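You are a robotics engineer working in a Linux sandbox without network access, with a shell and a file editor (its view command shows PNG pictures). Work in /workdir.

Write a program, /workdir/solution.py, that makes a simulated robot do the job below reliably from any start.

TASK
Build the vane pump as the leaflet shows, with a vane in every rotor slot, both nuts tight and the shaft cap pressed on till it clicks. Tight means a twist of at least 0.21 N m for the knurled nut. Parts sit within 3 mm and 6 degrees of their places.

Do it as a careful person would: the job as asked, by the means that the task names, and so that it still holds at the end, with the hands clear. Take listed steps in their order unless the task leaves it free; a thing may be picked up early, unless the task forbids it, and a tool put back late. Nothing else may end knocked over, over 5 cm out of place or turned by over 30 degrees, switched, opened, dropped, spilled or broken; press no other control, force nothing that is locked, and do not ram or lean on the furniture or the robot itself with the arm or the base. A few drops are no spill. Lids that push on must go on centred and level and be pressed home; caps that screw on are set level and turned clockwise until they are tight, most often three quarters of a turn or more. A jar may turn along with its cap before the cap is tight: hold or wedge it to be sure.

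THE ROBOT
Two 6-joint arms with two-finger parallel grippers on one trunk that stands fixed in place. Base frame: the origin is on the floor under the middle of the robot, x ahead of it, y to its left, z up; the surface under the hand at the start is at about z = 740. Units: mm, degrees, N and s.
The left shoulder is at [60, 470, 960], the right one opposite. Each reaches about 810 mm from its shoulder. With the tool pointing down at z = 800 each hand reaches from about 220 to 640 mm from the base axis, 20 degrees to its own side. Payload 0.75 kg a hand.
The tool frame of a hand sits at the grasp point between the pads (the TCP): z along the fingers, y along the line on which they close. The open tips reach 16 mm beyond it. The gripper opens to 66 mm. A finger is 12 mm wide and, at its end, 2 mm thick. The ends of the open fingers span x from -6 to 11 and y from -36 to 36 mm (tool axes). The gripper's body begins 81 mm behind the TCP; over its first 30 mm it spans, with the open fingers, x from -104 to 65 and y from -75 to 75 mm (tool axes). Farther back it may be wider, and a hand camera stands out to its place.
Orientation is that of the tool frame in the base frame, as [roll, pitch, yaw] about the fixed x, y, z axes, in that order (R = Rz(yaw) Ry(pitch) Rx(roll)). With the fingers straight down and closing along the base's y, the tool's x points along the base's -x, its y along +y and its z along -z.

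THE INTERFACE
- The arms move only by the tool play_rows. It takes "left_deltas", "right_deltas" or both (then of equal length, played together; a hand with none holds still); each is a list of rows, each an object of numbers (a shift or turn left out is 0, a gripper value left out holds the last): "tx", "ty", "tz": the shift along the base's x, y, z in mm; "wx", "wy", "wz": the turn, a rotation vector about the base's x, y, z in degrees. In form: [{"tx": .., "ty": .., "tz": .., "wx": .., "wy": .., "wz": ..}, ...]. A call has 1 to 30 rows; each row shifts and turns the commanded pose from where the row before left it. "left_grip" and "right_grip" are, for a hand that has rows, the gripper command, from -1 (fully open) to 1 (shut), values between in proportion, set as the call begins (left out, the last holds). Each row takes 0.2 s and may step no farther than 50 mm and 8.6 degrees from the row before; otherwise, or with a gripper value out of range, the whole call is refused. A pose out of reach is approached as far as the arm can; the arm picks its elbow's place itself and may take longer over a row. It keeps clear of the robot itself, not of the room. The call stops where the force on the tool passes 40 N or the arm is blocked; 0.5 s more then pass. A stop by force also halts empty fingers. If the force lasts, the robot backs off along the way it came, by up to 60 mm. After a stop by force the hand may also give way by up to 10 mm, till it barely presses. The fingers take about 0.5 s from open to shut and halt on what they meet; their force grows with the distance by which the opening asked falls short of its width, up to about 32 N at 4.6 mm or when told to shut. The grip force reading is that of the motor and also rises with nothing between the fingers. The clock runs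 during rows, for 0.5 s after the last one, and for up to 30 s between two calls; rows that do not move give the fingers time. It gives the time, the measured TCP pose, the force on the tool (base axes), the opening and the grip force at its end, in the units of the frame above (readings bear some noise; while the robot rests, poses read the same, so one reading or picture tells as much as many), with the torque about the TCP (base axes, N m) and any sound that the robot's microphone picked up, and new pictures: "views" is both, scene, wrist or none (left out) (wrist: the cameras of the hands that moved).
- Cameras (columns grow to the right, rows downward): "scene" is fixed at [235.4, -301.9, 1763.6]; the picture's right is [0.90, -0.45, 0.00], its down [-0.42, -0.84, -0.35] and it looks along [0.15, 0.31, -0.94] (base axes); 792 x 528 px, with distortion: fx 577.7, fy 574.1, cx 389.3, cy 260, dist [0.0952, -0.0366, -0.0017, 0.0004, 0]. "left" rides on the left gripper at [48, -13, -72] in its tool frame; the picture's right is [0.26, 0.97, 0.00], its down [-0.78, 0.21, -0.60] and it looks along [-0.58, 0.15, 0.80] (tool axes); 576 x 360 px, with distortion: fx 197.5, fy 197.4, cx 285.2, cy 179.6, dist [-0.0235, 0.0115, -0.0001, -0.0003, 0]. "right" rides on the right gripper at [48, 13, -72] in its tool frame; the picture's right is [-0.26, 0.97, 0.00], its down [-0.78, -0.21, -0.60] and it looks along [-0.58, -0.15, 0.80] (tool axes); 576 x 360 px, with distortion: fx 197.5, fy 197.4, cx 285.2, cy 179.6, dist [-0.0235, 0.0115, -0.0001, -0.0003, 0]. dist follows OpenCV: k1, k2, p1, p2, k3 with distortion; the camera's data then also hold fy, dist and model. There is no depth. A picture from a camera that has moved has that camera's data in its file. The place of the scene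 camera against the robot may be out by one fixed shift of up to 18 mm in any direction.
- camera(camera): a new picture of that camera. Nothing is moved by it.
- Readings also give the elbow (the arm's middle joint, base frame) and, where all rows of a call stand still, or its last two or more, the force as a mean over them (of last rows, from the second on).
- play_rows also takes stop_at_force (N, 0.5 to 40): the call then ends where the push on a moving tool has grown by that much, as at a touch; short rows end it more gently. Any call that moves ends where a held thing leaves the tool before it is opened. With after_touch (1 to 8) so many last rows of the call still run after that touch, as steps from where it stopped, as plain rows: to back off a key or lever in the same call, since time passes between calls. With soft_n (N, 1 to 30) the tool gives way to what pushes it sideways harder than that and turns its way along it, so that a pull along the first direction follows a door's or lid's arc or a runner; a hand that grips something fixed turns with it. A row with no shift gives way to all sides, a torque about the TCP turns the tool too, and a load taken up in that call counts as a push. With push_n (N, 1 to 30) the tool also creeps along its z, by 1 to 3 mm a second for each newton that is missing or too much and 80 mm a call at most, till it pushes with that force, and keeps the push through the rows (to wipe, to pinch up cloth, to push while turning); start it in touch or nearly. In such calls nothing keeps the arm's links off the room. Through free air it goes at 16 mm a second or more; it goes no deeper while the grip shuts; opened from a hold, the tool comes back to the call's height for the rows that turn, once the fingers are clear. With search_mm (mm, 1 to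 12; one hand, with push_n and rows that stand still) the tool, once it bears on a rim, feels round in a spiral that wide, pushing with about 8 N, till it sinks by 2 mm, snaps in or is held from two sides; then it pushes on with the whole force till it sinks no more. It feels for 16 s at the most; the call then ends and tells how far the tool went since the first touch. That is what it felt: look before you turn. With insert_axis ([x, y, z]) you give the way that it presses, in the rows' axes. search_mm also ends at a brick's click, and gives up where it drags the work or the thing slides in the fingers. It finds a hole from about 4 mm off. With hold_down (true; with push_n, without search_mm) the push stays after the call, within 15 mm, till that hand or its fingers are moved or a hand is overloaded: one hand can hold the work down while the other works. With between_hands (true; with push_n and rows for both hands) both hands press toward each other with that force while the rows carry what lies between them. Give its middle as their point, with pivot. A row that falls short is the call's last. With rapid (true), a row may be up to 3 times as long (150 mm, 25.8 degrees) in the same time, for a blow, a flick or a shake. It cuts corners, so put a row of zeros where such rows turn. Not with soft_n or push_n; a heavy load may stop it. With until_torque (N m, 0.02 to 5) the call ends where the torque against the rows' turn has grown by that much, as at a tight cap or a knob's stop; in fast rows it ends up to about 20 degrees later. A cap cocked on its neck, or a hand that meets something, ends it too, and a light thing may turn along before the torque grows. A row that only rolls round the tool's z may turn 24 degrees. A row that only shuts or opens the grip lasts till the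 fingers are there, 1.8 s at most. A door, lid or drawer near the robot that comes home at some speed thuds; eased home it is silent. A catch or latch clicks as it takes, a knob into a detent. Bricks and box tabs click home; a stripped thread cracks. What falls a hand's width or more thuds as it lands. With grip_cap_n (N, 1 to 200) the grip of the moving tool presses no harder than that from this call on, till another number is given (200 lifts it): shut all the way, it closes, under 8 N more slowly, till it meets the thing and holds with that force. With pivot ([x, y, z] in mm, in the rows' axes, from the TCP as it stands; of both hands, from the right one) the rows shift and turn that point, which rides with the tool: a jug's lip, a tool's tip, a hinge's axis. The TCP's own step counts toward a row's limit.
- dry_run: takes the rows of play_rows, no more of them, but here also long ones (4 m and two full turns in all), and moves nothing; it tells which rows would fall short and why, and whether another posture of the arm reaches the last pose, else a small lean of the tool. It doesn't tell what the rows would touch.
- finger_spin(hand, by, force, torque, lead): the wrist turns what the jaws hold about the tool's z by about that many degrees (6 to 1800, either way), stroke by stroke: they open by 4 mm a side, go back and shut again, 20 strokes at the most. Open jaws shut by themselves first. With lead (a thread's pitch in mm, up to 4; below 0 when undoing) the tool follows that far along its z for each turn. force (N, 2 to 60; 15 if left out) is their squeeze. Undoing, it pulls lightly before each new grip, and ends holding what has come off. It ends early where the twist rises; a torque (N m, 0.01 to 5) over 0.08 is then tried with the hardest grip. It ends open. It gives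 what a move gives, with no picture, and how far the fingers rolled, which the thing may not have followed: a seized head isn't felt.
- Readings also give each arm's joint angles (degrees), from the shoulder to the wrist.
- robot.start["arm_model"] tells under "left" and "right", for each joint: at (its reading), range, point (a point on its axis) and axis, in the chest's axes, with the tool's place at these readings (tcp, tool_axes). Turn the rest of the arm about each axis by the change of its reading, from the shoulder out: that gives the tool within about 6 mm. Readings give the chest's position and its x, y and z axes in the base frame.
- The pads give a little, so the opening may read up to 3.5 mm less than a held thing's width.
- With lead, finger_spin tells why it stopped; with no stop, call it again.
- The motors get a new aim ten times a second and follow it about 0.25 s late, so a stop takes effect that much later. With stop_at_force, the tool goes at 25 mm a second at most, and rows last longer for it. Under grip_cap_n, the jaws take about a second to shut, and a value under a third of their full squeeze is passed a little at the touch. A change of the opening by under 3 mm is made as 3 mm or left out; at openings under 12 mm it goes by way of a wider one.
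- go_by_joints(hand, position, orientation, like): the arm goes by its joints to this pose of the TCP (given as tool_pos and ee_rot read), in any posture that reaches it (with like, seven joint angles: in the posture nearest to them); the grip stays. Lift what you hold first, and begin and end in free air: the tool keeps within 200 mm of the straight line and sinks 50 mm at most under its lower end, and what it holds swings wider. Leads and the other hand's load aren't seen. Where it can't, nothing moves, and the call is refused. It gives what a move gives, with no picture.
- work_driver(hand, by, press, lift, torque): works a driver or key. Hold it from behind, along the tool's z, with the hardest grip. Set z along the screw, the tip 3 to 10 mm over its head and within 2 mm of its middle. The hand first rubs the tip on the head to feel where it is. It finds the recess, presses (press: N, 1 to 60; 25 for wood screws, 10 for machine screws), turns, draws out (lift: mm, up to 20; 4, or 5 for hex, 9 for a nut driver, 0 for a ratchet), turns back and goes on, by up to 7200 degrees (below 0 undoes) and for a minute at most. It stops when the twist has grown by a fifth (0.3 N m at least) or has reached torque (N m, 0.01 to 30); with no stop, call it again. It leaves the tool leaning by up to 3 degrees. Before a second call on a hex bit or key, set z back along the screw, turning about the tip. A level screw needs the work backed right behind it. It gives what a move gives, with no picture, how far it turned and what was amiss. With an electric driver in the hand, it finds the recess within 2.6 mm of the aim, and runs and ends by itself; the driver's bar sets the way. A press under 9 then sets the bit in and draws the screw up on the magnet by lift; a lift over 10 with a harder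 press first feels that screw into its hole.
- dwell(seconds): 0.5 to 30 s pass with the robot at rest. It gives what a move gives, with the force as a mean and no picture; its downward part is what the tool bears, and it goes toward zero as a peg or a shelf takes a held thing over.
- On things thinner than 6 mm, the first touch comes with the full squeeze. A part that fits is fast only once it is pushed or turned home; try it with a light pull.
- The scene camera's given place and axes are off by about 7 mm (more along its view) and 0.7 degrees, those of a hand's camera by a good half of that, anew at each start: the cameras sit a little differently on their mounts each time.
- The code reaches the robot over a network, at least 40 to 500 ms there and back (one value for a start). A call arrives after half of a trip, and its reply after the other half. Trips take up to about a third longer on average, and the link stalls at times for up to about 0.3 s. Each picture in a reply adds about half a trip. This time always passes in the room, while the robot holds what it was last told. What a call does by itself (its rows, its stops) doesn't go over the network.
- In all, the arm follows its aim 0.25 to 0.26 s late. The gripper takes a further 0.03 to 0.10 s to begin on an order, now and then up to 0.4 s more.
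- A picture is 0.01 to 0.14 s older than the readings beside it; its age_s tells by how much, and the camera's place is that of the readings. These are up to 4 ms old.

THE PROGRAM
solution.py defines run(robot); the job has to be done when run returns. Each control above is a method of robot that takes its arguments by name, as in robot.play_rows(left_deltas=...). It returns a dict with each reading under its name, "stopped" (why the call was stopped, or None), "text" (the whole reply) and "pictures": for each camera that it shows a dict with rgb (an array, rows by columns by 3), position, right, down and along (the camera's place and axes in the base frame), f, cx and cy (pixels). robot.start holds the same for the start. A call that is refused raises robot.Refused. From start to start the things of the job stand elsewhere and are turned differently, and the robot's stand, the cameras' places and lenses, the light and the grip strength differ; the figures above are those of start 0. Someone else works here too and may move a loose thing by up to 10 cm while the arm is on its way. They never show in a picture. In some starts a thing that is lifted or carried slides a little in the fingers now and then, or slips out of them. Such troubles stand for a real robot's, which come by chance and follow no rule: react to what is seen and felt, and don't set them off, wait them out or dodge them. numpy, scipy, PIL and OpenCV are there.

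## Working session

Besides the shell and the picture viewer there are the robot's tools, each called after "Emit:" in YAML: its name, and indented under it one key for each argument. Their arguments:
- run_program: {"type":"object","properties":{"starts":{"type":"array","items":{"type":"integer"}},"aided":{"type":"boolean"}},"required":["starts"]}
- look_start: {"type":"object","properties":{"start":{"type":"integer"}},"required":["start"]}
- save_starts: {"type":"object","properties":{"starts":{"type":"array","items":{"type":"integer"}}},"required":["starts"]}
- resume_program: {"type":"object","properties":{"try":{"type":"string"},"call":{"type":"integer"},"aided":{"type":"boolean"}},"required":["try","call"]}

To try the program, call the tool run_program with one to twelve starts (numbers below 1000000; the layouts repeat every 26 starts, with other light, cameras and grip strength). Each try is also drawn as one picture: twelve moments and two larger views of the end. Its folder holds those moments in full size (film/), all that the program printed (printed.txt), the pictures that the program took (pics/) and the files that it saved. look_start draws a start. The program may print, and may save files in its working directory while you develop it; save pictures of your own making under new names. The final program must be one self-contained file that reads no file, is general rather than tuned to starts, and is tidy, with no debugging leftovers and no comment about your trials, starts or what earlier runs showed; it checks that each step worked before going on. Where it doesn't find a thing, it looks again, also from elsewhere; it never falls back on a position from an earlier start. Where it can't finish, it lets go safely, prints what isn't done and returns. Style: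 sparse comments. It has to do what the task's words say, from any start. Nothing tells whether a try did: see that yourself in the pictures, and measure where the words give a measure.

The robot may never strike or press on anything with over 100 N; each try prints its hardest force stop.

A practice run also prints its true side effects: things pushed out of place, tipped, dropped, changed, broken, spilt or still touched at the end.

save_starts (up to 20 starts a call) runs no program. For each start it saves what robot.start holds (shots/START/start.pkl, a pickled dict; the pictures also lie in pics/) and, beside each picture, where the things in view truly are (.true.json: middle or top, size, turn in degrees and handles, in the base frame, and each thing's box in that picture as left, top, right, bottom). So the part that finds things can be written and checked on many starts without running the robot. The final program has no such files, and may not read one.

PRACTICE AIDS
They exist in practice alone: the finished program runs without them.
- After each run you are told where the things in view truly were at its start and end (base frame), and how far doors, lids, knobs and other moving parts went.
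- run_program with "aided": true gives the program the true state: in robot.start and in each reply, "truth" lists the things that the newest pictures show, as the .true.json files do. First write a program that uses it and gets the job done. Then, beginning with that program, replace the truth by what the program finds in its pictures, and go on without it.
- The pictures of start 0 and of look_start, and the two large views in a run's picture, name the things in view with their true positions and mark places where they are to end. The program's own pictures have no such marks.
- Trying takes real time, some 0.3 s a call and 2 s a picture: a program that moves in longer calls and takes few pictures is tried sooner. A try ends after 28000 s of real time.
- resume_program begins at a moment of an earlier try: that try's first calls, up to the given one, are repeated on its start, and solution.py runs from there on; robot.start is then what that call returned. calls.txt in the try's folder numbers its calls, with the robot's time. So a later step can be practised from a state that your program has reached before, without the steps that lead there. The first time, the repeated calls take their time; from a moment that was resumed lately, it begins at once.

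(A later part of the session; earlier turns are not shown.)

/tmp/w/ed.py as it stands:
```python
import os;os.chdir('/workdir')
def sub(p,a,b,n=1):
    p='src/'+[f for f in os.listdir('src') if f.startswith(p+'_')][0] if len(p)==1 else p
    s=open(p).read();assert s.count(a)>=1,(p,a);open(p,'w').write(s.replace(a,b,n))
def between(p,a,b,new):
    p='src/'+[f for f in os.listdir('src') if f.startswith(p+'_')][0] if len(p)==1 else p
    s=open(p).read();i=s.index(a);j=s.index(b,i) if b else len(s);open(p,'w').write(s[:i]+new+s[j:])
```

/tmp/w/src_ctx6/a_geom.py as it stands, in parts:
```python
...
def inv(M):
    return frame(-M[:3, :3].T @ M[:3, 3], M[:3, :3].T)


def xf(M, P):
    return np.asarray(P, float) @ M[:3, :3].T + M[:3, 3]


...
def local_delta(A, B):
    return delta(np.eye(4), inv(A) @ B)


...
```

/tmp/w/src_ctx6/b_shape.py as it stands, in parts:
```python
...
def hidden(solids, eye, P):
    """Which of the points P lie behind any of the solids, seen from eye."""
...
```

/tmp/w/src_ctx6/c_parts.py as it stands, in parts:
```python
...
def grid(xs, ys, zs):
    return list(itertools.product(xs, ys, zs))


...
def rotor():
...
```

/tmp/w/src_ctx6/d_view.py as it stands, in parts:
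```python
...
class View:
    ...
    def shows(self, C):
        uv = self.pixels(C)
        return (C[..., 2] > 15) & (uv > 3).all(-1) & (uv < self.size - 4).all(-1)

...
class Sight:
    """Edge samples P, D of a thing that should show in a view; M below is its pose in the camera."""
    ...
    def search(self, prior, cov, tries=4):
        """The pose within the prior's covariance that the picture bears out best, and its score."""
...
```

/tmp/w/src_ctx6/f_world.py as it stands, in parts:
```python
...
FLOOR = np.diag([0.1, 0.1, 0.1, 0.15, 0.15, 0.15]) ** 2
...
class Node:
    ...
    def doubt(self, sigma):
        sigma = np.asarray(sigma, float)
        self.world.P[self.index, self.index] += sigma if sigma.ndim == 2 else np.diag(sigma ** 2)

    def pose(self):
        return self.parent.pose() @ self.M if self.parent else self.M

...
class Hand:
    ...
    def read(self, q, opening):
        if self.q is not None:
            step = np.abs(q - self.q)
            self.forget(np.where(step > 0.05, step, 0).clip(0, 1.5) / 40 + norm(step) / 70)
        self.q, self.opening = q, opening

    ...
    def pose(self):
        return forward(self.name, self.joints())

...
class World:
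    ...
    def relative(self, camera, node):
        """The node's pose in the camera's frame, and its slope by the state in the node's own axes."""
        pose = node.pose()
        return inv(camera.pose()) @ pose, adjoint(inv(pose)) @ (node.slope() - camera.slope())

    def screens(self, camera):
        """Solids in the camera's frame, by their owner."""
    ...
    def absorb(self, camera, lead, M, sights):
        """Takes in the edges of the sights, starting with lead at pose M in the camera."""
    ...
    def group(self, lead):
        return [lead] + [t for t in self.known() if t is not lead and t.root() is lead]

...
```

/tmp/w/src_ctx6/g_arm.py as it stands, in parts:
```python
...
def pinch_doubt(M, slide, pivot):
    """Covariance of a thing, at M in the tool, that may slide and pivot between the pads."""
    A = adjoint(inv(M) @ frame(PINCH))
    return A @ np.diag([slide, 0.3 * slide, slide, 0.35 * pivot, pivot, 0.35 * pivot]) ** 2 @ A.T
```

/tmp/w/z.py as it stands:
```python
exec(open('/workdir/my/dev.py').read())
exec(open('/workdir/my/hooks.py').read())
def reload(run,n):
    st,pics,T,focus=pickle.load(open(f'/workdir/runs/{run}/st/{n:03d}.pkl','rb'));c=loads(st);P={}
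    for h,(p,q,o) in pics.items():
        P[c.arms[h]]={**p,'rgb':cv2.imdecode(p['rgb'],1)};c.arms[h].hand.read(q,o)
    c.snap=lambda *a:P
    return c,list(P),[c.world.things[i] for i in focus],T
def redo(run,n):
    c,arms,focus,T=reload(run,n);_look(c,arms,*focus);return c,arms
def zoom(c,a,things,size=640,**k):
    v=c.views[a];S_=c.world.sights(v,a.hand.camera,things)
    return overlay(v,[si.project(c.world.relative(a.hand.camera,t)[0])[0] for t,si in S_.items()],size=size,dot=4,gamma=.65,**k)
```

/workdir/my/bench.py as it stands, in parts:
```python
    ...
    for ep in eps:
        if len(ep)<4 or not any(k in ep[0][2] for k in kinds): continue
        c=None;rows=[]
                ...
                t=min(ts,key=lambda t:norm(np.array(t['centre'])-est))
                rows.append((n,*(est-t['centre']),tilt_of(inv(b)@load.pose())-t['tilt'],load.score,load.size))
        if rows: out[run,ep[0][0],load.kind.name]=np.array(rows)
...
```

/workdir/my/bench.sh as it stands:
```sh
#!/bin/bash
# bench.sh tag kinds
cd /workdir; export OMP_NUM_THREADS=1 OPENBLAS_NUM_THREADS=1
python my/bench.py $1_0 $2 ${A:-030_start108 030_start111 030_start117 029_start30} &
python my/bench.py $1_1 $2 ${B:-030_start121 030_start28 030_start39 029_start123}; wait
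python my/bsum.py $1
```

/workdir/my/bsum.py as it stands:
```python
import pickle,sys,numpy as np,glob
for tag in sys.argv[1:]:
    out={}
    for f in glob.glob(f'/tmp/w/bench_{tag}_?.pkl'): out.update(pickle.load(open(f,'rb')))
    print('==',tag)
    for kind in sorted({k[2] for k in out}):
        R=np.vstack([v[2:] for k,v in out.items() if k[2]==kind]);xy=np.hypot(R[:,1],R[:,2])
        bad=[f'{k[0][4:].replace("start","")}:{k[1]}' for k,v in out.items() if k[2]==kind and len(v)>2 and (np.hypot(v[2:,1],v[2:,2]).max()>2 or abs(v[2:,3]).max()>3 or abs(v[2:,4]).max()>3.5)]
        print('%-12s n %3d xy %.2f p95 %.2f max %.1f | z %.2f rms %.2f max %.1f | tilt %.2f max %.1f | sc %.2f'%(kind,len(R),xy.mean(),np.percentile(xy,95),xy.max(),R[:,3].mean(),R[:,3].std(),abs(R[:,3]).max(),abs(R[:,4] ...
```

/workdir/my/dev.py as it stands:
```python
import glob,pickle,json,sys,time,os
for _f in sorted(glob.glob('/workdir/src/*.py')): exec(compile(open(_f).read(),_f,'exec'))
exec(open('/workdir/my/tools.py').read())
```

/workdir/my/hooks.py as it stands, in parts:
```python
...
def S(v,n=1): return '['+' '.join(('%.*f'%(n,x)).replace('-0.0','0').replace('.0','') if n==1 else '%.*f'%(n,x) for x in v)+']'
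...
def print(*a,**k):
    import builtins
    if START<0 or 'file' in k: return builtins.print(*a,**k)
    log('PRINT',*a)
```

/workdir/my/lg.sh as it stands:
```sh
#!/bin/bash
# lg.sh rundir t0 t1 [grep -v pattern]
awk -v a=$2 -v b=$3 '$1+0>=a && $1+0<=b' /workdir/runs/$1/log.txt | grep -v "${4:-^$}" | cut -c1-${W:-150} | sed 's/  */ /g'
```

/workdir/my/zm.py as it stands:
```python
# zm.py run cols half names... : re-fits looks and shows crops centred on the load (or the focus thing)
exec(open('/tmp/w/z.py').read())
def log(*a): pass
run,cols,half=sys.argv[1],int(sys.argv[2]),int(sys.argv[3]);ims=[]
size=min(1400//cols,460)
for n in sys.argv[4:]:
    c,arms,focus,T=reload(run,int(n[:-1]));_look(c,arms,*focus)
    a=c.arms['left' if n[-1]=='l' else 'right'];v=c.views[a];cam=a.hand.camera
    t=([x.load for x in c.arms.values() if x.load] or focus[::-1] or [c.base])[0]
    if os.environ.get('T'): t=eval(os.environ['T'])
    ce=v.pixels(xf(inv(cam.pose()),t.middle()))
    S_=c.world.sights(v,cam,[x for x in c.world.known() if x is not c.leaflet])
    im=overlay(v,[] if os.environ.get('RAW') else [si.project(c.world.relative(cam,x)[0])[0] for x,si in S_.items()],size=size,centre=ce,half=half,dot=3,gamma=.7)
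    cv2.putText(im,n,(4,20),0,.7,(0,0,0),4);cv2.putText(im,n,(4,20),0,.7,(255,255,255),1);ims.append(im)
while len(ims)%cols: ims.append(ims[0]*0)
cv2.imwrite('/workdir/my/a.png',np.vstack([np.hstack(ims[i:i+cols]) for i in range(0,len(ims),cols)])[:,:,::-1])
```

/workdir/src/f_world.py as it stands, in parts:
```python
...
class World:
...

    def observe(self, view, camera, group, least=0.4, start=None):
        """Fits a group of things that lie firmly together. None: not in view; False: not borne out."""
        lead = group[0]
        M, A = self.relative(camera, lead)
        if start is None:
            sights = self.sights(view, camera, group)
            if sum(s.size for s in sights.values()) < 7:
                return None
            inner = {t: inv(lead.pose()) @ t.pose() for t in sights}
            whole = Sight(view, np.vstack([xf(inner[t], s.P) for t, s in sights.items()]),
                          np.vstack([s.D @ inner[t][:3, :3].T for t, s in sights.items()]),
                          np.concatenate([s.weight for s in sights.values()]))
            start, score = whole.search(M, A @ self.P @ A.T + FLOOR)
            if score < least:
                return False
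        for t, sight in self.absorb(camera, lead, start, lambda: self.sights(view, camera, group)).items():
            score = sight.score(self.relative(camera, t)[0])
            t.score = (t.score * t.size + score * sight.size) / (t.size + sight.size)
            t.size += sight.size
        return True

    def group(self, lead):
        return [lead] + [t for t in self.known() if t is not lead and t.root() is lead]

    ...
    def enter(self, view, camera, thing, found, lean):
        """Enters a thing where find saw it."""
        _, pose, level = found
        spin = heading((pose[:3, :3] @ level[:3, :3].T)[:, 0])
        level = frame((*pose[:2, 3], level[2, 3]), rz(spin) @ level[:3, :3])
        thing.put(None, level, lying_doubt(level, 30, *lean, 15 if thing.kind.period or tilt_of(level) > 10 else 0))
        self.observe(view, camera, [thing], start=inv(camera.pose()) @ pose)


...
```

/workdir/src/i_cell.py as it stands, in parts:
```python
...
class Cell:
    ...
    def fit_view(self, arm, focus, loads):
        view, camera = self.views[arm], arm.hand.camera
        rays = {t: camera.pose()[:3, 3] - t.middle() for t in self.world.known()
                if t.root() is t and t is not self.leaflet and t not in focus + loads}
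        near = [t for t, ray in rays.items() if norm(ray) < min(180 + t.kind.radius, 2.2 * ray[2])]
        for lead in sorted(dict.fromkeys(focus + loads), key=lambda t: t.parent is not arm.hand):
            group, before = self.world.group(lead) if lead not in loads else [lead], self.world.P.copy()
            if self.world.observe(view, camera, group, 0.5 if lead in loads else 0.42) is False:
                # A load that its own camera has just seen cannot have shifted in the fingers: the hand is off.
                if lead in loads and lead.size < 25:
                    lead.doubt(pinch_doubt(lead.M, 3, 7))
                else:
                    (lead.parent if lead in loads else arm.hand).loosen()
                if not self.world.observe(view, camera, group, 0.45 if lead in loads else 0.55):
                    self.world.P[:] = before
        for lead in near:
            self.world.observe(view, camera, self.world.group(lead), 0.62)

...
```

```bash
cd /workdir; sed -i 's/                rows.append((n,/                if norm(t["centre"]-est)<25: rows.append((n,/; s/        if len(ep)<4 or/        if run=="030_start108" and ep[0][0]>100 or len(ep)<4 or/' my/bench.py; cat > my/bshow.py <<'E'
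import pickle,sys,numpy as np,glob
np.set_printoptions(precision=1,suppress=True,linewidth=200)
out={}
for f in glob.glob(f'/tmp/w/bench_{sys.argv[1]}_?.pkl'): out.update(pickle.load(open(f,'rb')))
for a in sys.argv[2:]:
    for k,v in out.items():
        if f'{k[0][4:].replace("start","")}:{k[1]}'==a:
            print(a,k[2],' | '.join('%d: %.1f %.1f %.1f t%.0f %.2f/%d'%tuple(r) for r in v))
E
python my/bshow.py base 111:167 111:181 117:215 121:220 121:242 28:217 111:438 39:376 28:20 28:125
```

```text
111:167 vane 169: 0.0 0.4 0.1 t-2 0.78/16 | 170: -0.6 0.5 0.1 t-2 0.80/27 | 171: 0.1 -0.1 0.3 t-5 0.77/17 | 172: -0.1 -0.1 0.8 t-4 0.74/16 | 173: 0.3 0.5 0.7 t-4 0.76/26 | 174: -0.6 0.6 0.3 t-4 0.79/16 | 175: 0.0 0.6 0.3 t-3 0.93/8 | 176: 0.4 -0.5 0.2 t-3 0.00/0
111:181 vane 183: -0.3 -0.6 -0.2 t-2 0.87/12 | 184: -0.4 -0.6 0.1 t-2 0.85/24 | 185: -1.1 -0.3 0.3 t-4 0.63/12 | 186: -0.5 0.0 -0.2 t-4 0.77/12 | 187: -0.7 -0.1 0.6 t-4 0.84/12 | 188: -0.2 -0.4 0.1 t-4 0.73/20 | 189: -0.4 0.1 -0.1 t-4 0.00/0 | 190: -0.3 -0.1 0.3 t-4 0.00/0
117:215 vane 217: 0.4 -1.0 -0.1 t-0 0.79/28 | 218: 0.9 -1.0 -0.2 t-0 0.69/41 | 219: -0.9 -1.1 0.9 t1 0.60/42 | 220: -0.7 -0.5 0.2 t-0 0.59/39 | 221: 7.0 -2.6 17.2 t-1 0.62/46 | 222: 1.2 0.1 2.9 t-1 0.52/30 | 223: 0.5 -0.2 1.7 t-2 0.61/22
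121:220 vane 222: 0.5 -2.7 -1.3 t0 0.70/24 | 223: 0.4 -2.8 -1.0 t0 0.66/23 | 224: -0.6 -2.2 -1.1 t-0 0.69/24 | 225: -0.4 -1.5 -0.4 t-1 0.72/31 | 226: 0.4 -1.8 0.3 t-1 0.70/22 | 227: 0.0 -1.2 0.3 t-1 0.74/23 | 228: 0.2 -1.1 -0.3 t-1 0.68/24 | 229: -0.5 -1.7 0.2 t-0 0.80/17 | 230: -0.4 -1.2 0.4 t-0 0.83/15
121:242 vane 244: 2.2 -3.8 -3.2 t-1 0.85/27 | 245: -1.4 -3.9 1.8 t-0 0.85/42 | 246: -0.4 -3.1 1.5 t-1 0.80/40 | 247: -0.2 -2.2 1.3 t-1 0.69/40 | 248: 2.3 -1.9 -2.1 t-1 0.66/39 | 249: -9.2 -2.0 -3.5 t0 0.64/37 | 250: 0.9 -1.9 -2.0 t-1 0.82/32 | 251: -0.6 0.6 -1.7 t-1 0.71/30 | 252: -0.3 -0.1 -1.2 t6 0.74/22
28:217 vane 219: 1.1 1.2 0.2 t-1 0.92/18 | 220: -0.1 0.3 0.7 t-2 0.89/27 | 221: -0.2 0.2 0.7 t-2 0.74/32 | 222: -0.5 0.1 0.6 t-2 0.70/33 | 223: -0.1 0.4 0.4 t-3 0.76/33 | 224: -0.8 -0.2 0.1 t-4 0.72/35 | 225: -0.7 0.7 0.1 t-4 0.72/36 | 226: -0.3 -0.1 -0.4 t-3 0.67/11 | 227: -1.0 0.2 0.3 t-1 0.00/0
111:438 cap 440: -1.5 -1.0 -0.1 t-1 0.68/35 | 441: -1.3 -0.5 -0.0 t-1 0.69/46 | 442: -1.5 -0.6 -0.4 t-2 0.68/45 | 443: -1.8 0.2 -0.2 t-2 0.71/44 | 444: -1.5 -0.5 -0.4 t-2 0.66/44 | 445: -1.1 -0.4 -0.2 t-2 0.69/45 | 446: -1.4 -0.7 -0.1 t-2 0.66/45 | 447: -1.9 -0.1 0.7 t-7 0.81/33 | 448: -1.4 -0.8 0.3 t-4 0.78/40
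39:376 cap 378: -1.0 1.4 0.4 t5 0.81/36 | 379: -0.4 -0.5 -1.7 t5 0.82/49 | 380: -1.0 0.9 0.8 t6 0.80/46 | 381: -1.2 0.9 0.8 t5 0.75/46 | 382: -0.3 0.9 -0.1 t6 0.77/46 | 383: -0.3 0.7 -0.3 t6 0.78/46 | 384: -0.4 0.5 -0.2 t6 0.78/46 | 385: -0.2 0.0 0.3 t6 0.80/46 | 386: -0.8 0.1 0.4 t5 0.80/46 | 387: -0.9 0.2 -0.1 t5 0.81/46 | 388: -0.9 0.3 0.5 t5 0.78/45 | 389: -0.6 0.2 0.1 t6 0.78/45
28:20 dowel pin 22: 0.1 0.8 0.5 t-0 0.65/41 | 23: 0.2 0.6 0.4 t-0 0.62/40 | 24: 0.2 0.3 0.4 t-0 0.54/53 | 25: 0.0 -0.2 0.3 t-1 0.59/56 | 26: -0.5 -0.2 -3.2 t4 0.56/65 | 27: 0.8 0.3 -4.1 t-3 0.65/60 | 28: 0.7 1.1 -3.4 t-2 0.66/61 | 29: 0.1 1.1 -3.4 t-1 0.62/49 | 30: 0.3 0.9 -3.3 t-1 0.60/54
28:125 rotor 127: 0.0 2.3 -0.3 t-1 0.69/210 | 128: -0.0 2.6 -0.8 t-1 0.66/272 | 129: 0.4 2.6 -0.3 t-1 0.66/291 | 130: -0.6 2.5 -0.1 t-2 0.65/304 | 131: -0.2 2.6 -0.3 t0 0.66/306 | 132: -0.3 1.5 0.3 t-1 0.68/309 | 133: -0.3 0.8 -0.0 t-2 0.68/315 | 134: -0.1 1.0 0.3 t-1 0.67/305 | 135: -0.1 1.4 0.2 t-1 0.68/328 | 136: 0.4 0.7 0.6 t-2 0.70/322 | 137: -0.1 1.0 0.7 t-2 0.70/302 | 138: -0.3 1.3 0.7 t-1 0.71/300
```

```bash
cd /workdir; cat > /tmp/w/e1.py <<'E'
exec(open('/tmp/w/ed.py').read())
between('f','    def observe(self, view','    def group(self, lead)','''    def match(self, view, camera, group):
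        """Where a view has a group of things that lie firmly together: (the first one's pose, score), or None."""
        sights, lead = self.sights(view, camera, group), group[0]
        if sum(s.size for s in sights.values()) < 7:
            return None
        M, A = self.relative(camera, lead)
        inner = {t: inv(lead.pose()) @ t.pose() for t in sights}
        whole = Sight(view, np.vstack([xf(inner[t], s.P) for t, s in sights.items()]),
                      np.vstack([s.D @ inner[t][:3, :3].T for t, s in sights.items()]),
                      np.concatenate([s.weight for s in sights.values()]))
        return whole.search(M, A @ self.P @ A.T + FLOOR)

    def accept(self, view, camera, group, M):
        for t, sight in self.absorb(camera, group[0], M, lambda: self.sights(view, camera, group)).items():
            score = sight.score(self.relative(camera, t)[0])
            t.score = (t.score * t.size + score * sight.size) / (t.size + sight.size)
            t.size += sight.size

    def observe(self, view, camera, group, least, widen=None):
        """Fits a group to a view. If it fits poorly, widen makes room for a fit that has to be clearly better."""
        found = self.match(view, camera, group)
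        if found and widen and found[1] < least + 0.15:
            before = self.P.copy()
            widen()
            wider = self.match(view, camera, group)
            if wider and wider[1] > max(found[1], least + 0.03) + 0.12:
                found = wider
            else:
                self.P[:] = before
        if found and found[1] > least:
            self.accept(view, camera, group, found[0])
        return bool(found) and found[1] > least

''')
sub('f',"self.observe(view, camera, [thing], start=inv(camera.pose()) @ pose)","self.accept(view, camera, [thing], inv(camera.pose()) @ pose)")
between('i',"            group, before = self.world.group(lead)","        for lead in near:",'''            if lead not in loads:
                self.world.observe(view, camera, self.world.group(lead), 0.4, arm.hand.loosen)
            elif lead.size < 10:
                self.world.observe(view, camera, [lead], 0.36, lambda: lead.doubt(pinch_doubt(lead.M, 3, 7)))
            else:
                self.world.observe(view, camera, [lead], 0.45)
''')
E
python /tmp/w/e1.py; sed -i 's/norm(t\["centre"\]-est)<25/norm(t["centre"]-est)<9/' my/bench.py; my/bench.sh b1 pin:,shaft:,vane:,nut:,cap:,rotor:;  python my/bshow.py b1 108:20 28:20
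```

```text
== b1
cap          n  17 xy 1.14 p95 1.86 max 1.9 | z 0.05 rms 0.39 max 0.7 | tilt 4.53 max 6.6 | sc 0.76 111:438 39:376
dowel pin    n  80 xy 0.68 p95 1.31 max 2.5 | z -0.15 rms 0.86 max 1.7 | tilt 0.86 max 3.3 | sc 0.63 117:7
nut          n  73 xy 0.80 p95 1.67 max 1.9 | z -0.51 rms 0.46 max 1.7 | tilt 1.41 max 3.0 | sc 0.70
rotor        n  56 xy 0.90 p95 1.79 max 2.6 | z -0.17 rms 0.71 max 2.3 | tilt 0.75 max 1.9 | sc 0.71 28:125
shaft        n  38 xy 0.52 p95 0.91 max 1.0 | z 0.26 rms 0.90 max 1.9 | tilt 0.47 max 1.6 | sc 0.65
vane         n 204 xy 0.77 p95 1.82 max 4.5 | z -0.01 rms 1.01 max 3.3 | tilt 1.30 max 4.7 | sc 0.67 111:167 111:181 121:220 121:242 28:217
108:20 dowel pin 22: 0.3 0.8 -1.7 t-0 0.54/27 | 23: -0.1 0.6 -2.6 t-0 0.56/43 | 24: -0.5 0.1 -1.7 t-0 0.53/51 | 25: -0.3 0.5 -1.5 t1 0.51/49 | 26: 0.2 -0.0 -1.5 t-1 0.55/53 | 27: -0.2 -0.3 -1.5 t-0 0.52/52 | 28: -0.3 -0.4 -1.7 t-1 0.53/51 | 29: -0.6 0.1 -1.5 t1 0.55/49
28:20 dowel pin 22: 0.1 0.8 0.5 t-0 0.65/41 | 23: 0.2 0.6 0.4 t-0 0.62/40 | 24: 0.2 0.3 0.4 t-0 0.54/53 | 25: 0.0 -0.2 0.3 t-1 0.59/56 | 26: -0.8 -0.2 0.1 t-0 0.53/57 | 27: 0.1 -0.3 -0.8 t2 0.69/58 | 28: -0.2 0.2 -0.0 t2 0.70/58 | 29: -0.5 0.6 -0.1 t2 0.64/59 | 30: -0.6 0.1 -0.0 t3 0.64/60
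```

```bash
cd /workdir; W=150 my/lg.sh 030_start108 255 300 | head -40; echo ...; W=150 my/lg.sh 030_start108 490 516
```

```text
 256.1 mv l 1 [513 209 785] miss [0.3 0.1 1] 0.2 Fz 4
 257.2 mv l 2 c [513 209 777] miss [0.3 -0.3 -0.7] 0.2 Fz 3
 258.0 look 49 l[0.1 -0.1 0.2] board:0.78/97 bronze:0.67/233
 259.8 grip l 0 -> 57.8 [0.6 -0.2 0.1]
 260.5 look 50 l[0.1 0 0] bronze:0.69/232 held [9.9 0.1 17.1] t0.2 inB [-249.3 -6.9 -42.7 -7.7]
 262.7 mv l 6 [514 208 817] miss [-2.3 0.6 -7.2] 1.2 Fz -9
 263.5 look 51 l[0.4 0 -0.2] bronze:0.68/231 held [9.8 0 17.3] t1.0 inB [-249.8 -9.7 -10.3 -8]
 269.0 mv l 14 [523 -39 910] miss [0.5 0.5 6.9] 0.6 Fz -0
 269.8 look 52 l[-0.1 -1.3 2] body:0.68/109 bronze:0.69/230 held [9.9 0.1 17.5] t0.8 inB [-1 -1.6 95.9 0.3]
 273.1 mv r 11 [484 -142 968] miss [-1.3 0.2 0.1] 0.3 Fz -1
 273.9 look 53 l[0.1 -0.3 0.3] r[0.4 0.1 -1.9] body:0.65/331 bronze:0.68/272 held [9.9 0 17.6] t0.9 inB [-1.8 -2.3 95 0.1]
 275.6 mv l 3 [525 -42 893] miss [-1.4 1.1 -3] 1.0 Fz -2
 276.3 look 54 l[0.2 -1.2 -0.2] r[-0.1 -0.7 0] body:0.63/340 bronze:0.70/298 held [9.8 0 17.6] t1.3 inB [-0.8 -1.7 68.9 0.1]
 277.6 mv l 2 [525 -42 886] miss [-0.6 0.3 0] 0.6 Fz -2
 278.4 look 55 l[0 -0.7 -0.1] r[0.1 -0.2 0.1] body:0.66/328 bronze:0.71/302 held [9.8 0 17.6] t1.1 inB [0.1 -0.9 65 0.1]
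 279.5 mv l 1 [525 -43 886] miss [-0.4 0.2 -0.3] 0.3 Fz -3
 280.3 look 56 l[0 -0.2 -0.4] r[0.1 -0.2 0] body:0.67/325 bronze:0.71/304 held [9.8 0 17.6] t0.8 inB [-0.4 -0.5 64.3 0]
 282.8 mv l 7 c [525 -43 881] miss [-0.4 0.4 0.7] 0.4 Fz -2
 283.6 look 57 l[0.2 -0.3 0.1] r[0.1 -0.2 0.1] body:0.68/324 bronze:0.72/309 held [9.8 0 17.6] t0.8 inB [-0.4 -0.4 60.5 0.1]
 283.6 off [-0.4 -0.4 60.5 -0.3 0 0.1]
 286.0 mv l 7 c [525 -43 877] miss [-0.1 0.5 2.6] 0.2 Fz -1
 286.8 look 58 l[-0.2 -0.4 0.1] r[0.1 -0.2 0] body:0.67/323 bronze:0.72/315 held [9.8 -0.1 17.6] t0.7 inB [-0.2 -0.5 58.6 -0.1]
 286.8 off [-0.2 -0.5 58.6 -0.1 0.1 -0.1]
 289.1 mv l 7 c [525 -43 876] miss [-0.5 -1.1 1.8] 0.3 Fz -2
 289.9 look 59 l[0.3 0 0] r[0.1 -0.2 -0.1] body:0.70/318 bronze:0.71/319 held [9.8 -0.1 17.7] t0.6 inB [1 -0.3 55.8 -0.1]
 289.9 off [1 -0.3 55.8 0.3 0 -0.1]
 292.2 mv l 7 c [526 -43 867] miss [-0.2 -0.6 5.5] 0.3 Fz 0
 293.0 look 60 l[0.1 -0.5 0.6] r[0 0 0.1] body:0.67/346 bronze:0.70/311 held [9.9 -0.1 17.8] t0.8 inB [1.1 -0.2 50.5 0]
 293.0 off [1.1 -0.2 50.5 0 -0.1 0]
 295.6 mv l 7 c [526 -43 867] miss [-0.2 -0.8 3.8] 0.2 Fz -2
 296.4 look 61 l[0 -0.2 0.2] r[0.1 -0.1 0.1] body:0.69/339 bronze:0.70/311 held [9.9 -0.1 17.8] t0.6 inB [0.9 -0.2 49.9 -0.1]
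 296.4 off [0.9 -0.2 49.9 0.1 0 -0.1]
 298.8 mv l 7 c [526 -43 864] miss [-0.4 -0.9 1.6] 0.4 Fz -1
 299.6 look 62 l[0.3 0 0.3] r[0.1 0 0] body:0.67/356 bronze:0.69/307 held [9.8 -0.1 18] t0.9 inB [1 -0.2 44.6 -0.2]
 299.6 off [1 -0.2 44.6 0.3 -0.3 -0.2]
...
 491.8 mv l 6 c [527 -47 815] miss [0.4 0.2 11.2] 0.7 Fz 6
 492.6 look 129 l[0 0 0.2] r[0 0 0] body:0.68/372 bronze:0.70/290 held [10.9 -0.2 15.7] t1.4 inB [0.1 0.3 5.5 -0.1]
 492.6 off [0.1 0.3 5.5 -0.5 -0.5 -0.1]
 494.9 mv l 6 c [527 -47 812] miss [0.7 0.1 13.3] 1.0 Fz 9
 495.6 look 130 l[-0.1 0 0.2] r[0 0 0] body:0.68/375 bronze:0.70/292 held [11 -0.2 15.6] t1.9 inB [0.1 0.3 5.3 -0.1]
 495.6 off [0.1 0.3 5.3 -1 -0.7 -0.1]
 495.6 PRINT fitting the bronze plate: the bronze plate does not go in
 500.4 mv l 17 c [536 -54 907] miss [-9.4 4.8 -27.8] 4.7 Fz -12
 503.8 mv r 11 [300 -400 1000] miss [0.8 -0.3 1] 0.1 Fz 1
 507.6 mv r 1 [300 -400 1000] miss [-0.1 -0.3 0.2] 0.2 Fz 3
 507.6 PRINT fitting the bronze plate: the left hand finds no clear way
 511.9 mv r 1 [300 -400 1000] miss [-0.3 0.6 -4.9] 0.9 Fz 2
 515.7 mv r 1 [300 -400 1000] miss [-1.8 -0.9 1.3] 0.3 Fz -3
 515.7 PRINT fitting the bronze plate: the left hand finds no clear way
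```

```bash
cd /workdir; W=190 my/lg.sh 030_start111 1040 1135 " mv"; cat runs/030_start111/printed.txt | tail -5
```

```text
1040.8 look 205 r[0 -0.1 -0.4] l[0.7 -0.6 0.1] body:0.57/274 vane:0.76/31 held [12.2 0.1 29.9] t7.2 inB [-26 -0.4 57.5 177.1]
1043.8 look 206 r[0.1 -0.3 0.7] l[-0.1 -0.1 -0.5] body:0.55/284 vane:0.74/24 held [12.3 0.2 29.9] t7.7 inB [-18.4 0.1 41.4 176.9]
1046.7 look 207 r[0.5 -0.2 -0.7] l[-0.2 -0.2 -0.4] body:0.55/286 vane:0.67/22 held [12.3 0.2 29.7] t7.8 inB [-16.2 -1.3 34.3 176.8]
1050.5 look 208 r[0.1 0 0] l[-0.1 0.1 -0.2] body:0.59/292 vane:0.61/22 held [12.3 0.1 29.5] t7.7 inB [-13.6 -2.7 32.5 176.6]
1054.1 look 209 r[0.1 -0.1 0.3] l[-0.1 -0.1 -0.1] body:0.59/293 vane:0.67/17 held [13.4 -0.3 30.7] t8.8 inB [-13.8 -0.4 28.4 176.6]
1056.6 look 210 r[0 0 -0.3] l[-0.1 0 -0.2] body:0.57/285 vane:0.73/20 held [13.3 -0.1 30.4] t9.6 inB [-15.7 0.2 34.4 176.7]
1060.5 look 211 r[0.3 0 0.6] l[0 0.2 0] body:0.57/294 vane:0.74/20 held [13.2 0 30.2] t7.4 inB [-16.8 -5.2 28.4 177]
1060.5 off [0.6 5.3 20.6 0.7 0 -1.9]
1064.1 look 212 r[-0.2 -0.2 0.2] l[-0.1 0 -0.1] body:0.56/289 vane:0.76/20 held [13 -0.1 30.2] t6.7 inB [-17.7 -3.9 28.1 179.1]
1064.1 off [1.4 4.1 20.4 0.3 -0.7 0.3]
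1067.2 look 213 r[0.2 -0.1 -0.4] l[-0.1 0.1 -0.1] body:0.58/291 vane:0.59/21 held [13 0.2 29.9] t8.2 inB [-14.3 -1.7 35 177.9]
1071.0 look 214 r[-0.2 -0.1 0] l[0 0.2 0] body:0.60/291 vane:0.65/17 held [13 0.2 29.5] t8.5 inB [-14.3 -0.4 31.4 178.5]
1073.4 look 215 r[0.1 0.2 0] l[-0.1 0 -0.1] body:0.59/287 vane:0.71/19 held [12.9 0.2 29.4] t7.0 inB [-16.3 -0.2 32 178.7]
1077.2 look 216 r[-0.2 -0.3 -0.2] l[-0.2 -0.2 -0.1] body:0.58/288 vane:0.63/17 held [12.8 0.1 29.3] t7.2 inB [-16.5 -1.4 29 178.7]
1077.2 off [0.4 1.6 21.3 0 -0.2 -0.1]
1080.8 look 217 r[0.1 0.1 0.4] l[0 0 -0.1] body:0.57/292 vane:0.00/0 held [12.8 0.1 29.3] t7.7 inB [-15 -0.5 26.3 178.7]
1080.8 off [-1.1 0.6 18.6 0 0.3 -0.4]
1084.4 look 218 r[0.1 -0.3 -0.3] l[0 0 -0.1] body:0.58/296 vane:0.00/0 held [12.8 0.1 29.3] t7.4 inB [-15.4 -0.6 21.8 179]
1084.4 off [-0.7 0.7 14.1 0.2 0.1 -0.3]
1087.2 grip r 8.7 -> 8.9 [-1 0.5 -0.2]
1089.9 look 219 r[0.1 0.5 -0.2] l[0 0.1 -0.1] body:0.58/284 vane:0.55/6
1089.9 seated [-0.1 0 -0.6 0.1 -0.1 -0.2] 0.55 TRUE [479 -35 821] yaw 91 tilt 0
1099.7 look 220 l[1 -0.1 2.2] body:0.66/140
1109.1 look 221 r[0.8 -0.4 1.5] body:0.71/171
1109.1 PRINT fitting vane 5: the vane is not on its seat
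1111.9 grip r 16.9 -> 16.8 [-0.4 0 0.1]
1114.3 look 222 r[0.2 0 0.4] body:0.66/187 vane:0.00/0
1117.5 look 223 r[0.3 -0.3 -0.5] 
1120.3 look 224 r[0.3 0.2 -0.2] 
```

```bash
cd /workdir; rm -f my/a.png; T="c.vanes[4]" python my/zm.py 030_start111 4 60 211r 211l 219r 219l 220l 221r 222r 218l; W=190 my/lg.sh 030_start111 1054 1110 "look"
```

```text
1055.7 mv r 1 [478 -30 868] miss [-0.1 -0.6 1.3] 0.2 Fz -2
1059.5 mv r 7 c [478 -32 865] miss [-5.6 0.3 -2.2] 0.5 Fz 6
1060.5 off [0.6 5.3 20.6 0.7 0 -1.9]
1063.2 mv r 7 c [478 -32 859] miss [-3.6 1.4 4.1] 0.3 Fz 3
1064.1 off [1.4 4.1 20.4 0.3 -0.7 0.3]
1066.2 mv r 3 c [478 -32 868] miss [-2.2 -2.1 -0.3] 0.5 Fz -2
1068.8 mv r 1 [478 -32 867] miss [-3.9 -0.3 -3.5] 0.9 Fz 4
1070.0 mv r 1 [477 -31 867] miss [-0.4 -1.4 -1.3] 0.4 Fz -0
1072.4 mv r 1 [477 -31 866] miss [-0.5 -0.1 0] 0.3 Fz 0
1076.2 mv r 7 c [478 -31 861] miss [-1.8 -0.1 2.6] 0.3 Fz 5
1077.2 off [0.4 1.6 21.3 0 -0.2 -0.1]
1079.9 mv r 7 c [478 -31 858] miss [-0.8 -0.9 2] 0.4 Fz 1
1080.8 off [-1.1 0.6 18.6 0 0.3 -0.4]
1083.5 mv r 6 c [478 -31 857] miss [-0.8 -0.4 -0.4] 0.1 Fz 3
1084.4 off [-0.7 0.7 14.1 0.2 0.1 -0.3]
1087.2 grip r 8.7 -> 8.9 [-1 0.5 -0.2]
1089.0 mv r 4 [476 -32 887] miss [-0.1 -1.4 1.9] 0.5 Fz -4
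1089.9 seated [-0.1 0 -0.6 0.1 -0.1 -0.2] 0.55 TRUE [479 -35 821] yaw 91 tilt 0
1095.5 mv r 20 [300 -400 1000] miss [-4.2 0 -0.7] 0.3 Fz 2
1098.7 mv l 11 [451 -17 915] miss [-0.7 1.6 -0.5] 0.2 Fz -1
1104.4 mv l 17 [300 400 1000] miss [0.1 -1.2 0.1] 0.7 Fz 0
1108.2 mv r 13 [458 -64 914] miss [-0.6 -0.7 -2.1] 0.5 Fz 0
1109.1 PRINT fitting vane 5: the vane is not on its seat
```

View /workdir/my/a.png

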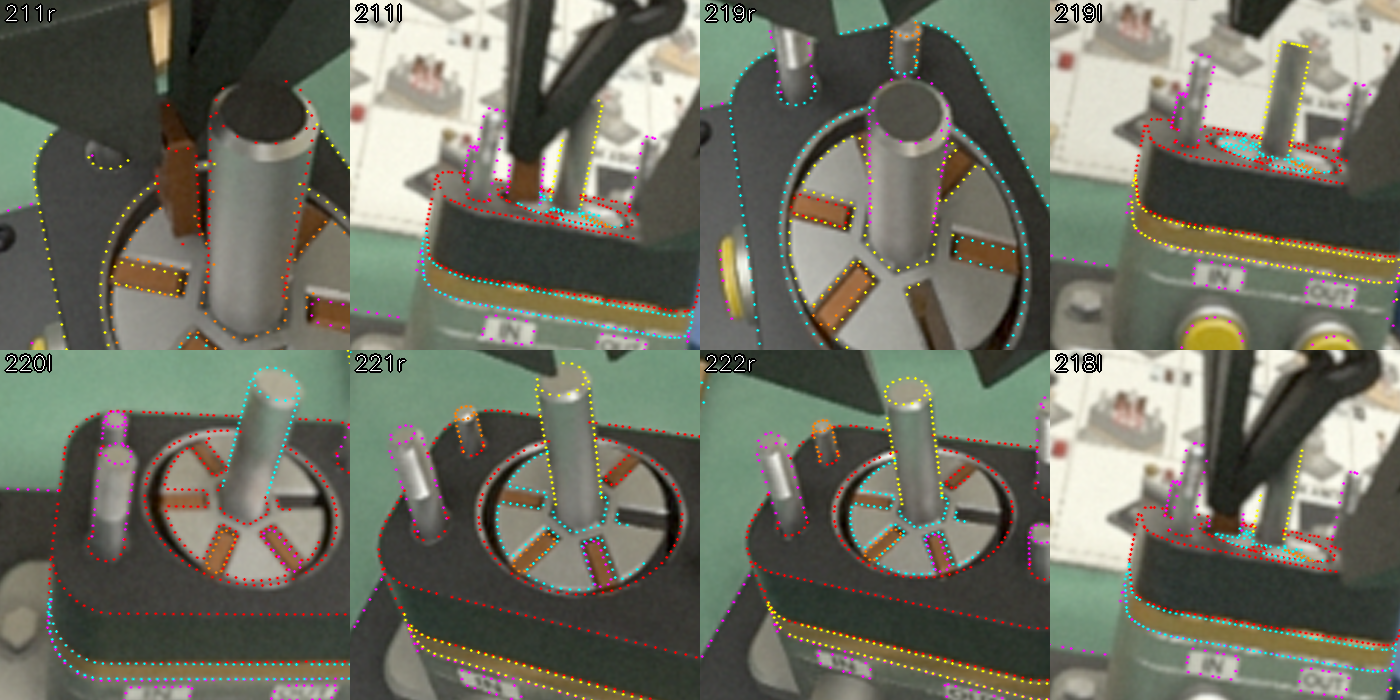

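```bash
cd /workdir; cat > /tmp/w/t.py <<'E'
exec(open('/tmp/w/z.py').read())
def log(*a): builtins.print(*a)
import builtins
for n in (219,220,221):
  c,arms=redo('030_start111',n);vane=c.vanes[4]
  points = xf(vane.pose(), grid((-3, 0, 3), [0], [22.4]) + grid((-3, 1, 5), (-5.5, 5.5), [22.4]) + grid((-9, 11.5), [0], [22.4]))
  for arm in arms:
    view, camera = c.views[arm], arm.hand.camera
    C, ray = xf(inv(camera.pose()), points), camera.pose()[:3, 3] - points[1]
    log(n,arm.name,ray.round(),view.shows(C)*1,S(local_delta(c.base.pose(),vane.pose())),S(local_delta(c.base.pose(),c.ring.pose())),S(local_delta(c.base.pose(),c.rotor.pose())))
    for o,s in c.world.screens(camera).items():
        h=hidden(s,np.zeros(3),C)
        if h.any(): log('  ',o.kind.name if hasattr(o,'kind') else o.name,h*1)
E
python /tmp/w/t.py
```

```text
219 right [-18. -57. 116.] [1 1 1 1 1 1 1 1 1 1 1] [-16 0.1 7.1 0.2 0.1 179.5] [0 -0.1 8.1 0.3 -0.4 -0.1] [0.5 -0.1 7.7 0 0 59.7]
   shaft [1 1 0 1 0 1 0 1 0 1 0]
219 left [-212.   55.   42.] [1 1 1 1 1 1 1 1 1 1 1] [-16 0.1 7.1 0.2 0.1 179.5] [0 -0.1 8.1 0.3 -0.4 -0.1] [0.5 -0.1 7.7 0 0 59.7]
220 left [-96.  27. 134.] [1 1 1 1 1 1 1 1 1 1 1] [-16.1 -0.1 6.7 0.1 -0.1 179.9] [0 -0.1 8.1 0.3 -0.4 -0.1] [0.5 -0.1 7.7 0 0 59.9]
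   cam ring [1 1 1 1 1 1 1 1 1 1 1]
221 right [-91. -51. 125.] [1 1 1 1 1 1 1 1 1 1 1] [-16.1 -0.2 6.7 -0.1 0 -180] [0 -0.1 8.1 0.4 -0.4 -0.1] [0.5 -0.2 7.7 0 0 60]
   cam ring [1 1 1 1 1 1 1 1 0 1 0]
```

```bash
cd /workdir; W=170 my/lg.sh 030_start111 1985 2215 " mv" | grep -v "^.\{0,7\} look" | cut -c1-135 | awk 'NR<14 || NR>34'; W=170 my/lg.sh 030_start111 2176 2188
```

```text
1991.8 NUT 0 z 58.4 o 27.4 short 0.1 effort 0.6 0 [-0.01 -0.23 0.10] [-6 4 3] TRUE [467 -15 872] yaw 69 tilt 0
1999.7 NUT 1 z 58.1 o 27.4 short -0.4 effort 0.1 0 [0.05 -0.19 0.08] [-10 9 5] TRUE [467 -15 872] yaw -22 tilt 0
2004.7 seen 57.9 0.72 TRUE [467 -15 872] yaw -22 tilt 0
2009.2 NUT 2 z 57.6 o 27.4 short 0.1 effort 0.5 0 [-0.03 -0.21 0.09] [-5 2 2] TRUE [467 -15 871] yaw -115 tilt 0
2017.2 NUT 3 z 57.3 o 27.4 short -0.3 effort 0.2 0 [0.09 -0.04 0.08] [-11 10 4] TRUE [467 -15 871] yaw 152 tilt 0
2025.3 NUT 4 z 57.0 o 27.1 short -0.5 effort 0.1 0 [0.10 -0.20 0.07] [-13 11 2] TRUE [467 -15 871] yaw 59 tilt 0
2033.2 NUT 5 z 56.7 o 27.4 short -0.6 effort 0.1 0 [0.14 -0.18 0.10] [-13 12 2] TRUE [467 -15 870] yaw -37 tilt 0
2038.2 seen 56.7 0.73 TRUE [467 -15 870] yaw -38 tilt 0
2042.8 NUT 6 z 56.4 o 27.4 short -0.4 effort 0.2 0 [0.03 -0.10 0.09] [-8 6 2] TRUE [467 -15 870] yaw -134 tilt 0
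2051.1 NUT 7 z 56.1 o 27.4 short -0.3 effort 0.3 0 [-0.09 -0.23 0.09] [-7 5 -1] TRUE [467 -15 870] yaw 131 tilt 0
2059.1 NUT 8 z 55.8 o 27.4 short -0.4 effort -0.2 0 [0.17 -0.07 0.02] [-8 9 3] TRUE [467 -15 869] yaw 35 tilt 0
2067.0 NUT 9 z 55.4 o 27.1 short -0.4 effort 0.4 0 [0.10 -0.12 0.13] [-11 10 4] TRUE [467 -15 869] yaw -60 tilt 0
2071.9 seen 55.3 0.72 TRUE [467 -15 869] yaw -60 tilt 0
2177.8 mv l 12 c [464 -13 884] miss [1.2 -3.6 0.9] 0.8 Fz 0
2177.8 NUT 22 z 51.0 o 27.4 short 0.4 effort 1.9 90 [-0.02 -0.20 0.33] [-8 5 0] TRUE [467 -15 865] yaw -174 tilt 0
2181.8 mv l 12 [460 -17 884] miss [1.7 -2.8 0.8] 1.2 Fz -0
2186.4 STOPPED play_rows stopped in row 16 (left hand): the held thing left the tool; the commanded pose is now the measured one
2186.4 TEXT stopped in row 16 (left hand): the held thing left the tool; the commanded pose is now the measured one
2187.4 mv l 12 c [464 -13 884] miss [-1.4 -13.8 16.1] 2.5 Fz -0
2187.4 PRINT tightening nut 2: the fingers have lost the nut
```

```bash
cd /workdir; W=170 my/lg.sh 030_start111 2135 2290 "look" | cut -c1-135 | head -64
```

```text
2138.4 mv l 12 [460 -17 885] miss [1.5 -1.4 1.5] 1.0 Fz 1
2139.4 seen 52.7 0.71 TRUE [467 -15 866] yaw -94 tilt 0
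2143.9 mv l 12 c [464 -13 885] miss [1 -3.6 2.6] 0.8 Fz 2
2143.9 NUT 18 z 52.4 o 27.4 short -0.6 effort 0.1 0 [0.02 -0.27 0.10] [-8 7 2] TRUE [467 -15 866] yaw 173 tilt 0
2147.9 mv l 12 [460 -17 885] miss [1.3 -1 0.1] 0.8 Fz 1
2151.9 mv l 12 c [464 -13 885] miss [0.5 -3.1 0.2] 0.9 Fz 2
2151.9 NUT 19 z 52.0 o 27.4 short -0.8 effort -0.2 0 [0.05 -0.19 0.06] [-11 10 2] TRUE [467 -15 866] yaw 82 tilt 0
2156.0 mv l 12 [460 -17 885] miss [1.9 -2.1 -0.4] 0.9 Fz -0
2160.0 mv l 12 c [464 -13 885] miss [0.6 -3.2 -0.3] 1.0 Fz 2
2160.0 NUT 20 z 51.7 o 27.4 short -0.9 effort -0.2 0 [0.09 -0.28 0.07] [-11 10 2] TRUE [467 -15 865] yaw -11 tilt 0
2164.1 mv l 12 [460 -17 885] miss [1.6 -3.1 -0.1] 1.1 Fz 0
2168.1 mv l 12 c [464 -13 884] miss [0.5 -4.2 0.4] 0.8 Fz -0
2168.1 NUT 21 z 51.4 o 27.4 short -0.7 effort 0.2 0 [-0.10 -0.22 0.14] [-10 8 -0] TRUE [467 -15 865] yaw -111 tilt 0
2172.3 mv l 12 [460 -17 884] miss [2.1 -2 0.1] 1.0 Fz -1
2173.2 seen 51.4 0.73 TRUE [467 -15 865] yaw -111 tilt 0
2177.8 mv l 12 c [464 -13 884] miss [1.2 -3.6 0.9] 0.8 Fz 0
2177.8 NUT 22 z 51.0 o 27.4 short 0.4 effort 1.9 90 [-0.02 -0.20 0.33] [-8 5 0] TRUE [467 -15 865] yaw -174 tilt 0
2181.8 mv l 12 [460 -17 884] miss [1.7 -2.8 0.8] 1.2 Fz -0
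2186.4 STOPPED play_rows stopped in row 16 (left hand): the held thing left the tool; the commanded pose is now the measured one
2186.4 TEXT stopped in row 16 (left hand): the held thing left the tool; the commanded pose is now the measured one
2187.4 mv l 12 c [464 -13 884] miss [-1.4 -13.8 16.1] 2.5 Fz -0
2187.4 PRINT tightening nut 2: the fingers have lost the nut
2188.5 mv l 1 c [463 -26 903] miss [2.7 -2.5 8.9] 1.0 Fz -2
2193.2 mv l 18 [300 400 1000] miss [5.4 -2.2 6.4] 0.8 Fz -0
2196.8 mv r 13 [476 -64 967] miss [0 -1.1 0.2] 0.3 Fz -2
2197.7 stroke left -90
2202.6 mv r 15 [300 -400 1000] miss [1.6 -0.8 2] 0.4 Fz 0
2207.1 mv l 17 [460 -17 910] miss [-0.4 -5.2 4.1] 0.9 Fz 1
2210.6 mv r 11 [444 -141 947] miss [1.9 -1.6 -6.1] 0.8 Fz 0
2214.2 mv l 5 [460 -17 884] miss [1 -1.3 3.5] 0.7 Fz 2
2216.4 mv l 1 [460 -17 884] miss [-0.4 -0.5 0.6] 0.2 Fz 3
2220.4 mv l 12 c p2 [465 -13 884] miss [2.3 1.8 0.7] 0.7 Fz 3
2220.4 NUT 0 z 51.0 o 27.4 short 0.6 effort 1.4 90 [0.04 -0.21 0.20] [-6 6 3] TRUE [467 -15 865] yaw 173 tilt 0
2224.3 mv l 12 [460 -17 884] miss [-0.4 1.1 0.9] 0.3 Fz 0
2228.3 mv l 12 c p2 [465 -13 884] miss [0.9 2.4 -1.4] 0.6 Fz 2
2228.3 NUT 1 z 51.0 o 27.4 short 0.5 effort 1.9 180 [-0.06 -0.24 0.32] [-7 5 2] TRUE [467 -15 865] yaw 173 tilt 0
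2232.2 mv l 12 [460 -17 884] miss [-2.3 1.1 -0.1] 0.2 Fz 1
2233.2 seen 51.2 0.69 TRUE [467 -15 865] yaw 173 tilt 0
2237.8 mv l 12 c p2 [465 -13 884] miss [2.6 1.5 -0.2] 0.9 Fz 2
2237.8 NUT 2 z 51.0 o 27.4 short 0.6 effort 1.8 270 [0.04 -0.25 0.28] [-9 7 2] TRUE [467 -15 865] yaw 173 tilt 0
2241.8 mv l 12 [460 -17 884] miss [-0.3 -1.3 -0.6] 0.3 Fz 0
2245.7 mv l 12 c p2 [465 -13 884] miss [1.1 2.7 -2] 0.8 Fz 0
2245.7 NUT 3 z 51.0 o 27.1 short 0.5 effort 1.8 360 [0.02 -0.32 0.30] [-8 6 0] TRUE [467 -15 865] yaw 172 tilt 0
2249.7 mv l 12 [460 -17 884] miss [-0.9 0.5 0.3] 0.3 Fz -0
2253.8 mv l 12 c [465 -13 884] miss [0.9 1.2 0.5] 1.0 Fz 0
2253.8 NUT 4 z 51.0 o 27.1 short 0.9 effort 2.1 450 [-0.05 -0.22 0.31] [-9 8 0] TRUE [467 -15 865] yaw 172 tilt 0
2257.8 mv l 12 [460 -17 884] miss [-1.4 0.4 -0.4] 0.2 Fz -0
2261.9 mv l 12 c [465 -13 884] miss [0.9 1.9 0.3] 0.8 Fz 0
2261.9 NUT 5 z 51.0 o 27.1 short 0.4 effort 1.1 450 [0.13 -0.05 0.17] [-2 2 0] TRUE [467 -15 865] yaw 172 tilt 0
2265.8 mv l 12 [460 -17 884] miss [-1.2 -0.8 0.1] 0.2 Fz 0
2266.8 seen 51.2 0.72 TRUE [467 -15 865] yaw 172 tilt 0
2271.6 mv l 12 c [465 -13 884] miss [2.2 1.5 1.7] 0.5 Fz 1
2271.6 NUT 6 z 51.0 o 27.1 short 0.5 effort 1.6 450 [-0.02 -0.28 0.25] [-10 7 1] TRUE [467 -15 865] yaw 172 tilt 0
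2275.7 mv l 12 [460 -17 884] miss [-0.8 0.5 0.7] 0.3 Fz 0
2279.7 mv l 12 c [465 -13 884] miss [1 1.3 0.9] 0.8 Fz 2
2279.7 NUT 7 z 51.0 o 27.1 short 0.6 effort 1.8 450 [0.07 -0.25 0.29] [-8 6 2] TRUE [467 -15 865] yaw 171 tilt 0
2283.7 mv l 12 [460 -17 884] miss [-1.8 -1.7 0.5] 0.3 Fz 0
2287.6 mv l 12 c [465 -13 884] miss [1.1 2.1 0.6] 0.8 Fz 1
2287.6 NUT 8 z 51.0 o 27.1 short 0.6 effort 2.0 450 [0.01 -0.29 0.33] [-9 8 1] TRUE [467 -15 865] yaw 171 tilt 0
```

```bash
cd /workdir; cat /tmp/w/mv.py; python /tmp/w/mv.py 030_start111 2150 2183 | cut -c1-200
```

```text
import pickle,sys,numpy as np
run=sys.argv[1];M=pickle.load(open(f'/workdir/runs/{run}/moves.pkl','rb'))
L=[l for l in open(f'/workdir/runs/{run}/log.txt') if l[6:].lstrip().startswith('mv ')]
t0,t1=float(sys.argv[2]),float(sys.argv[3])
f=lambda v:' '.join('%5.2f'%x for x in v)
for m,l in zip(M,L):
    t=float(l.split()[0])
    if t0<=t<=t1:
        name,free,w,q0,a0,path,aim,q,lag,st=m
        print('%6.1f %s%s n%d want %s | got %s | aim-q %s | lag1 %s lag2 %s'%(t,name[0],' ' if free else 'c',len(path),f((path[-1]-q0)[:5]),f((q-q0)[:5]),f((aim-q)[:5]),f(lag[1]),f(lag[2][:2])))
print(q.round(1))
2151.9 lc n12 want -17.23 -4.15  8.07 65.02 -8.20 | got -17.17 -3.38  6.65 65.19 -7.44 | aim-q -0.14 -0.70 -0.81 -0.01 -0.09 | lag1 -0.50  0.79  2.90 lag2 -1.86  0.37
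2156.0 l  n12 want 17.26  3.59 -7.09 -65.05  8.38 | got 17.21  3.80 -7.23 -65.30  7.63 | aim-q  0.15 -0.17 -2.09 -0.01  1.42 | lag1 -0.50  0.79  2.90 lag2 -1.86  0.37
2160.0 lc n12 want -17.27 -4.55  8.67 65.15 -8.42 | got -17.23 -3.79  7.46 65.57 -7.94 | aim-q -0.12 -0.76 -0.98 -0.26  0.20 | lag1 -0.58  0.79  2.90 lag2 -1.83  0.37
2164.1 l  n12 want 17.29  3.60 -7.29 -65.34  8.65 | got 17.28  3.86 -7.59 -65.52  7.88 | aim-q  0.09 -0.30 -1.89 -0.06  1.46 | lag1 -0.58  0.79  2.90 lag2 -1.83  0.37
2168.1 lc n12 want -17.33 -4.60  8.82 65.12 -8.40 | got -17.15 -3.83  7.40 65.23 -7.92 | aim-q -0.26 -0.87 -0.70  0.05  0.22 | lag1 -0.68  0.79  2.90 lag2 -1.75  0.37
2172.3 l  n12 want 17.15  3.59 -7.07 -65.06  8.66 | got 17.10  3.74 -7.18 -65.41  7.89 | aim-q  0.15 -0.29 -2.01  0.10  1.46 | lag1 -0.68  0.79  2.90 lag2 -1.75  0.37
2177.8 lc n12 want -17.10 -4.70  9.02 64.64 -8.63 | got -17.03 -4.03  7.76 64.96 -8.28 | aim-q -0.14 -0.83 -0.83 -0.15  0.35 | lag1 -0.73  0.79  2.90 lag2 -1.73  0.37
2181.8 l  n12 want 17.13  3.83 -7.52 -64.74  8.98 | got 17.14  3.97 -7.72 -65.04  8.18 | aim-q  0.09 -0.34 -1.90  0.07  1.51 | lag1 -0.73  0.79  2.90 lag2 -1.73  0.37
[ 58.2  50.7  49.9 -31.   64.   72.5]
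```

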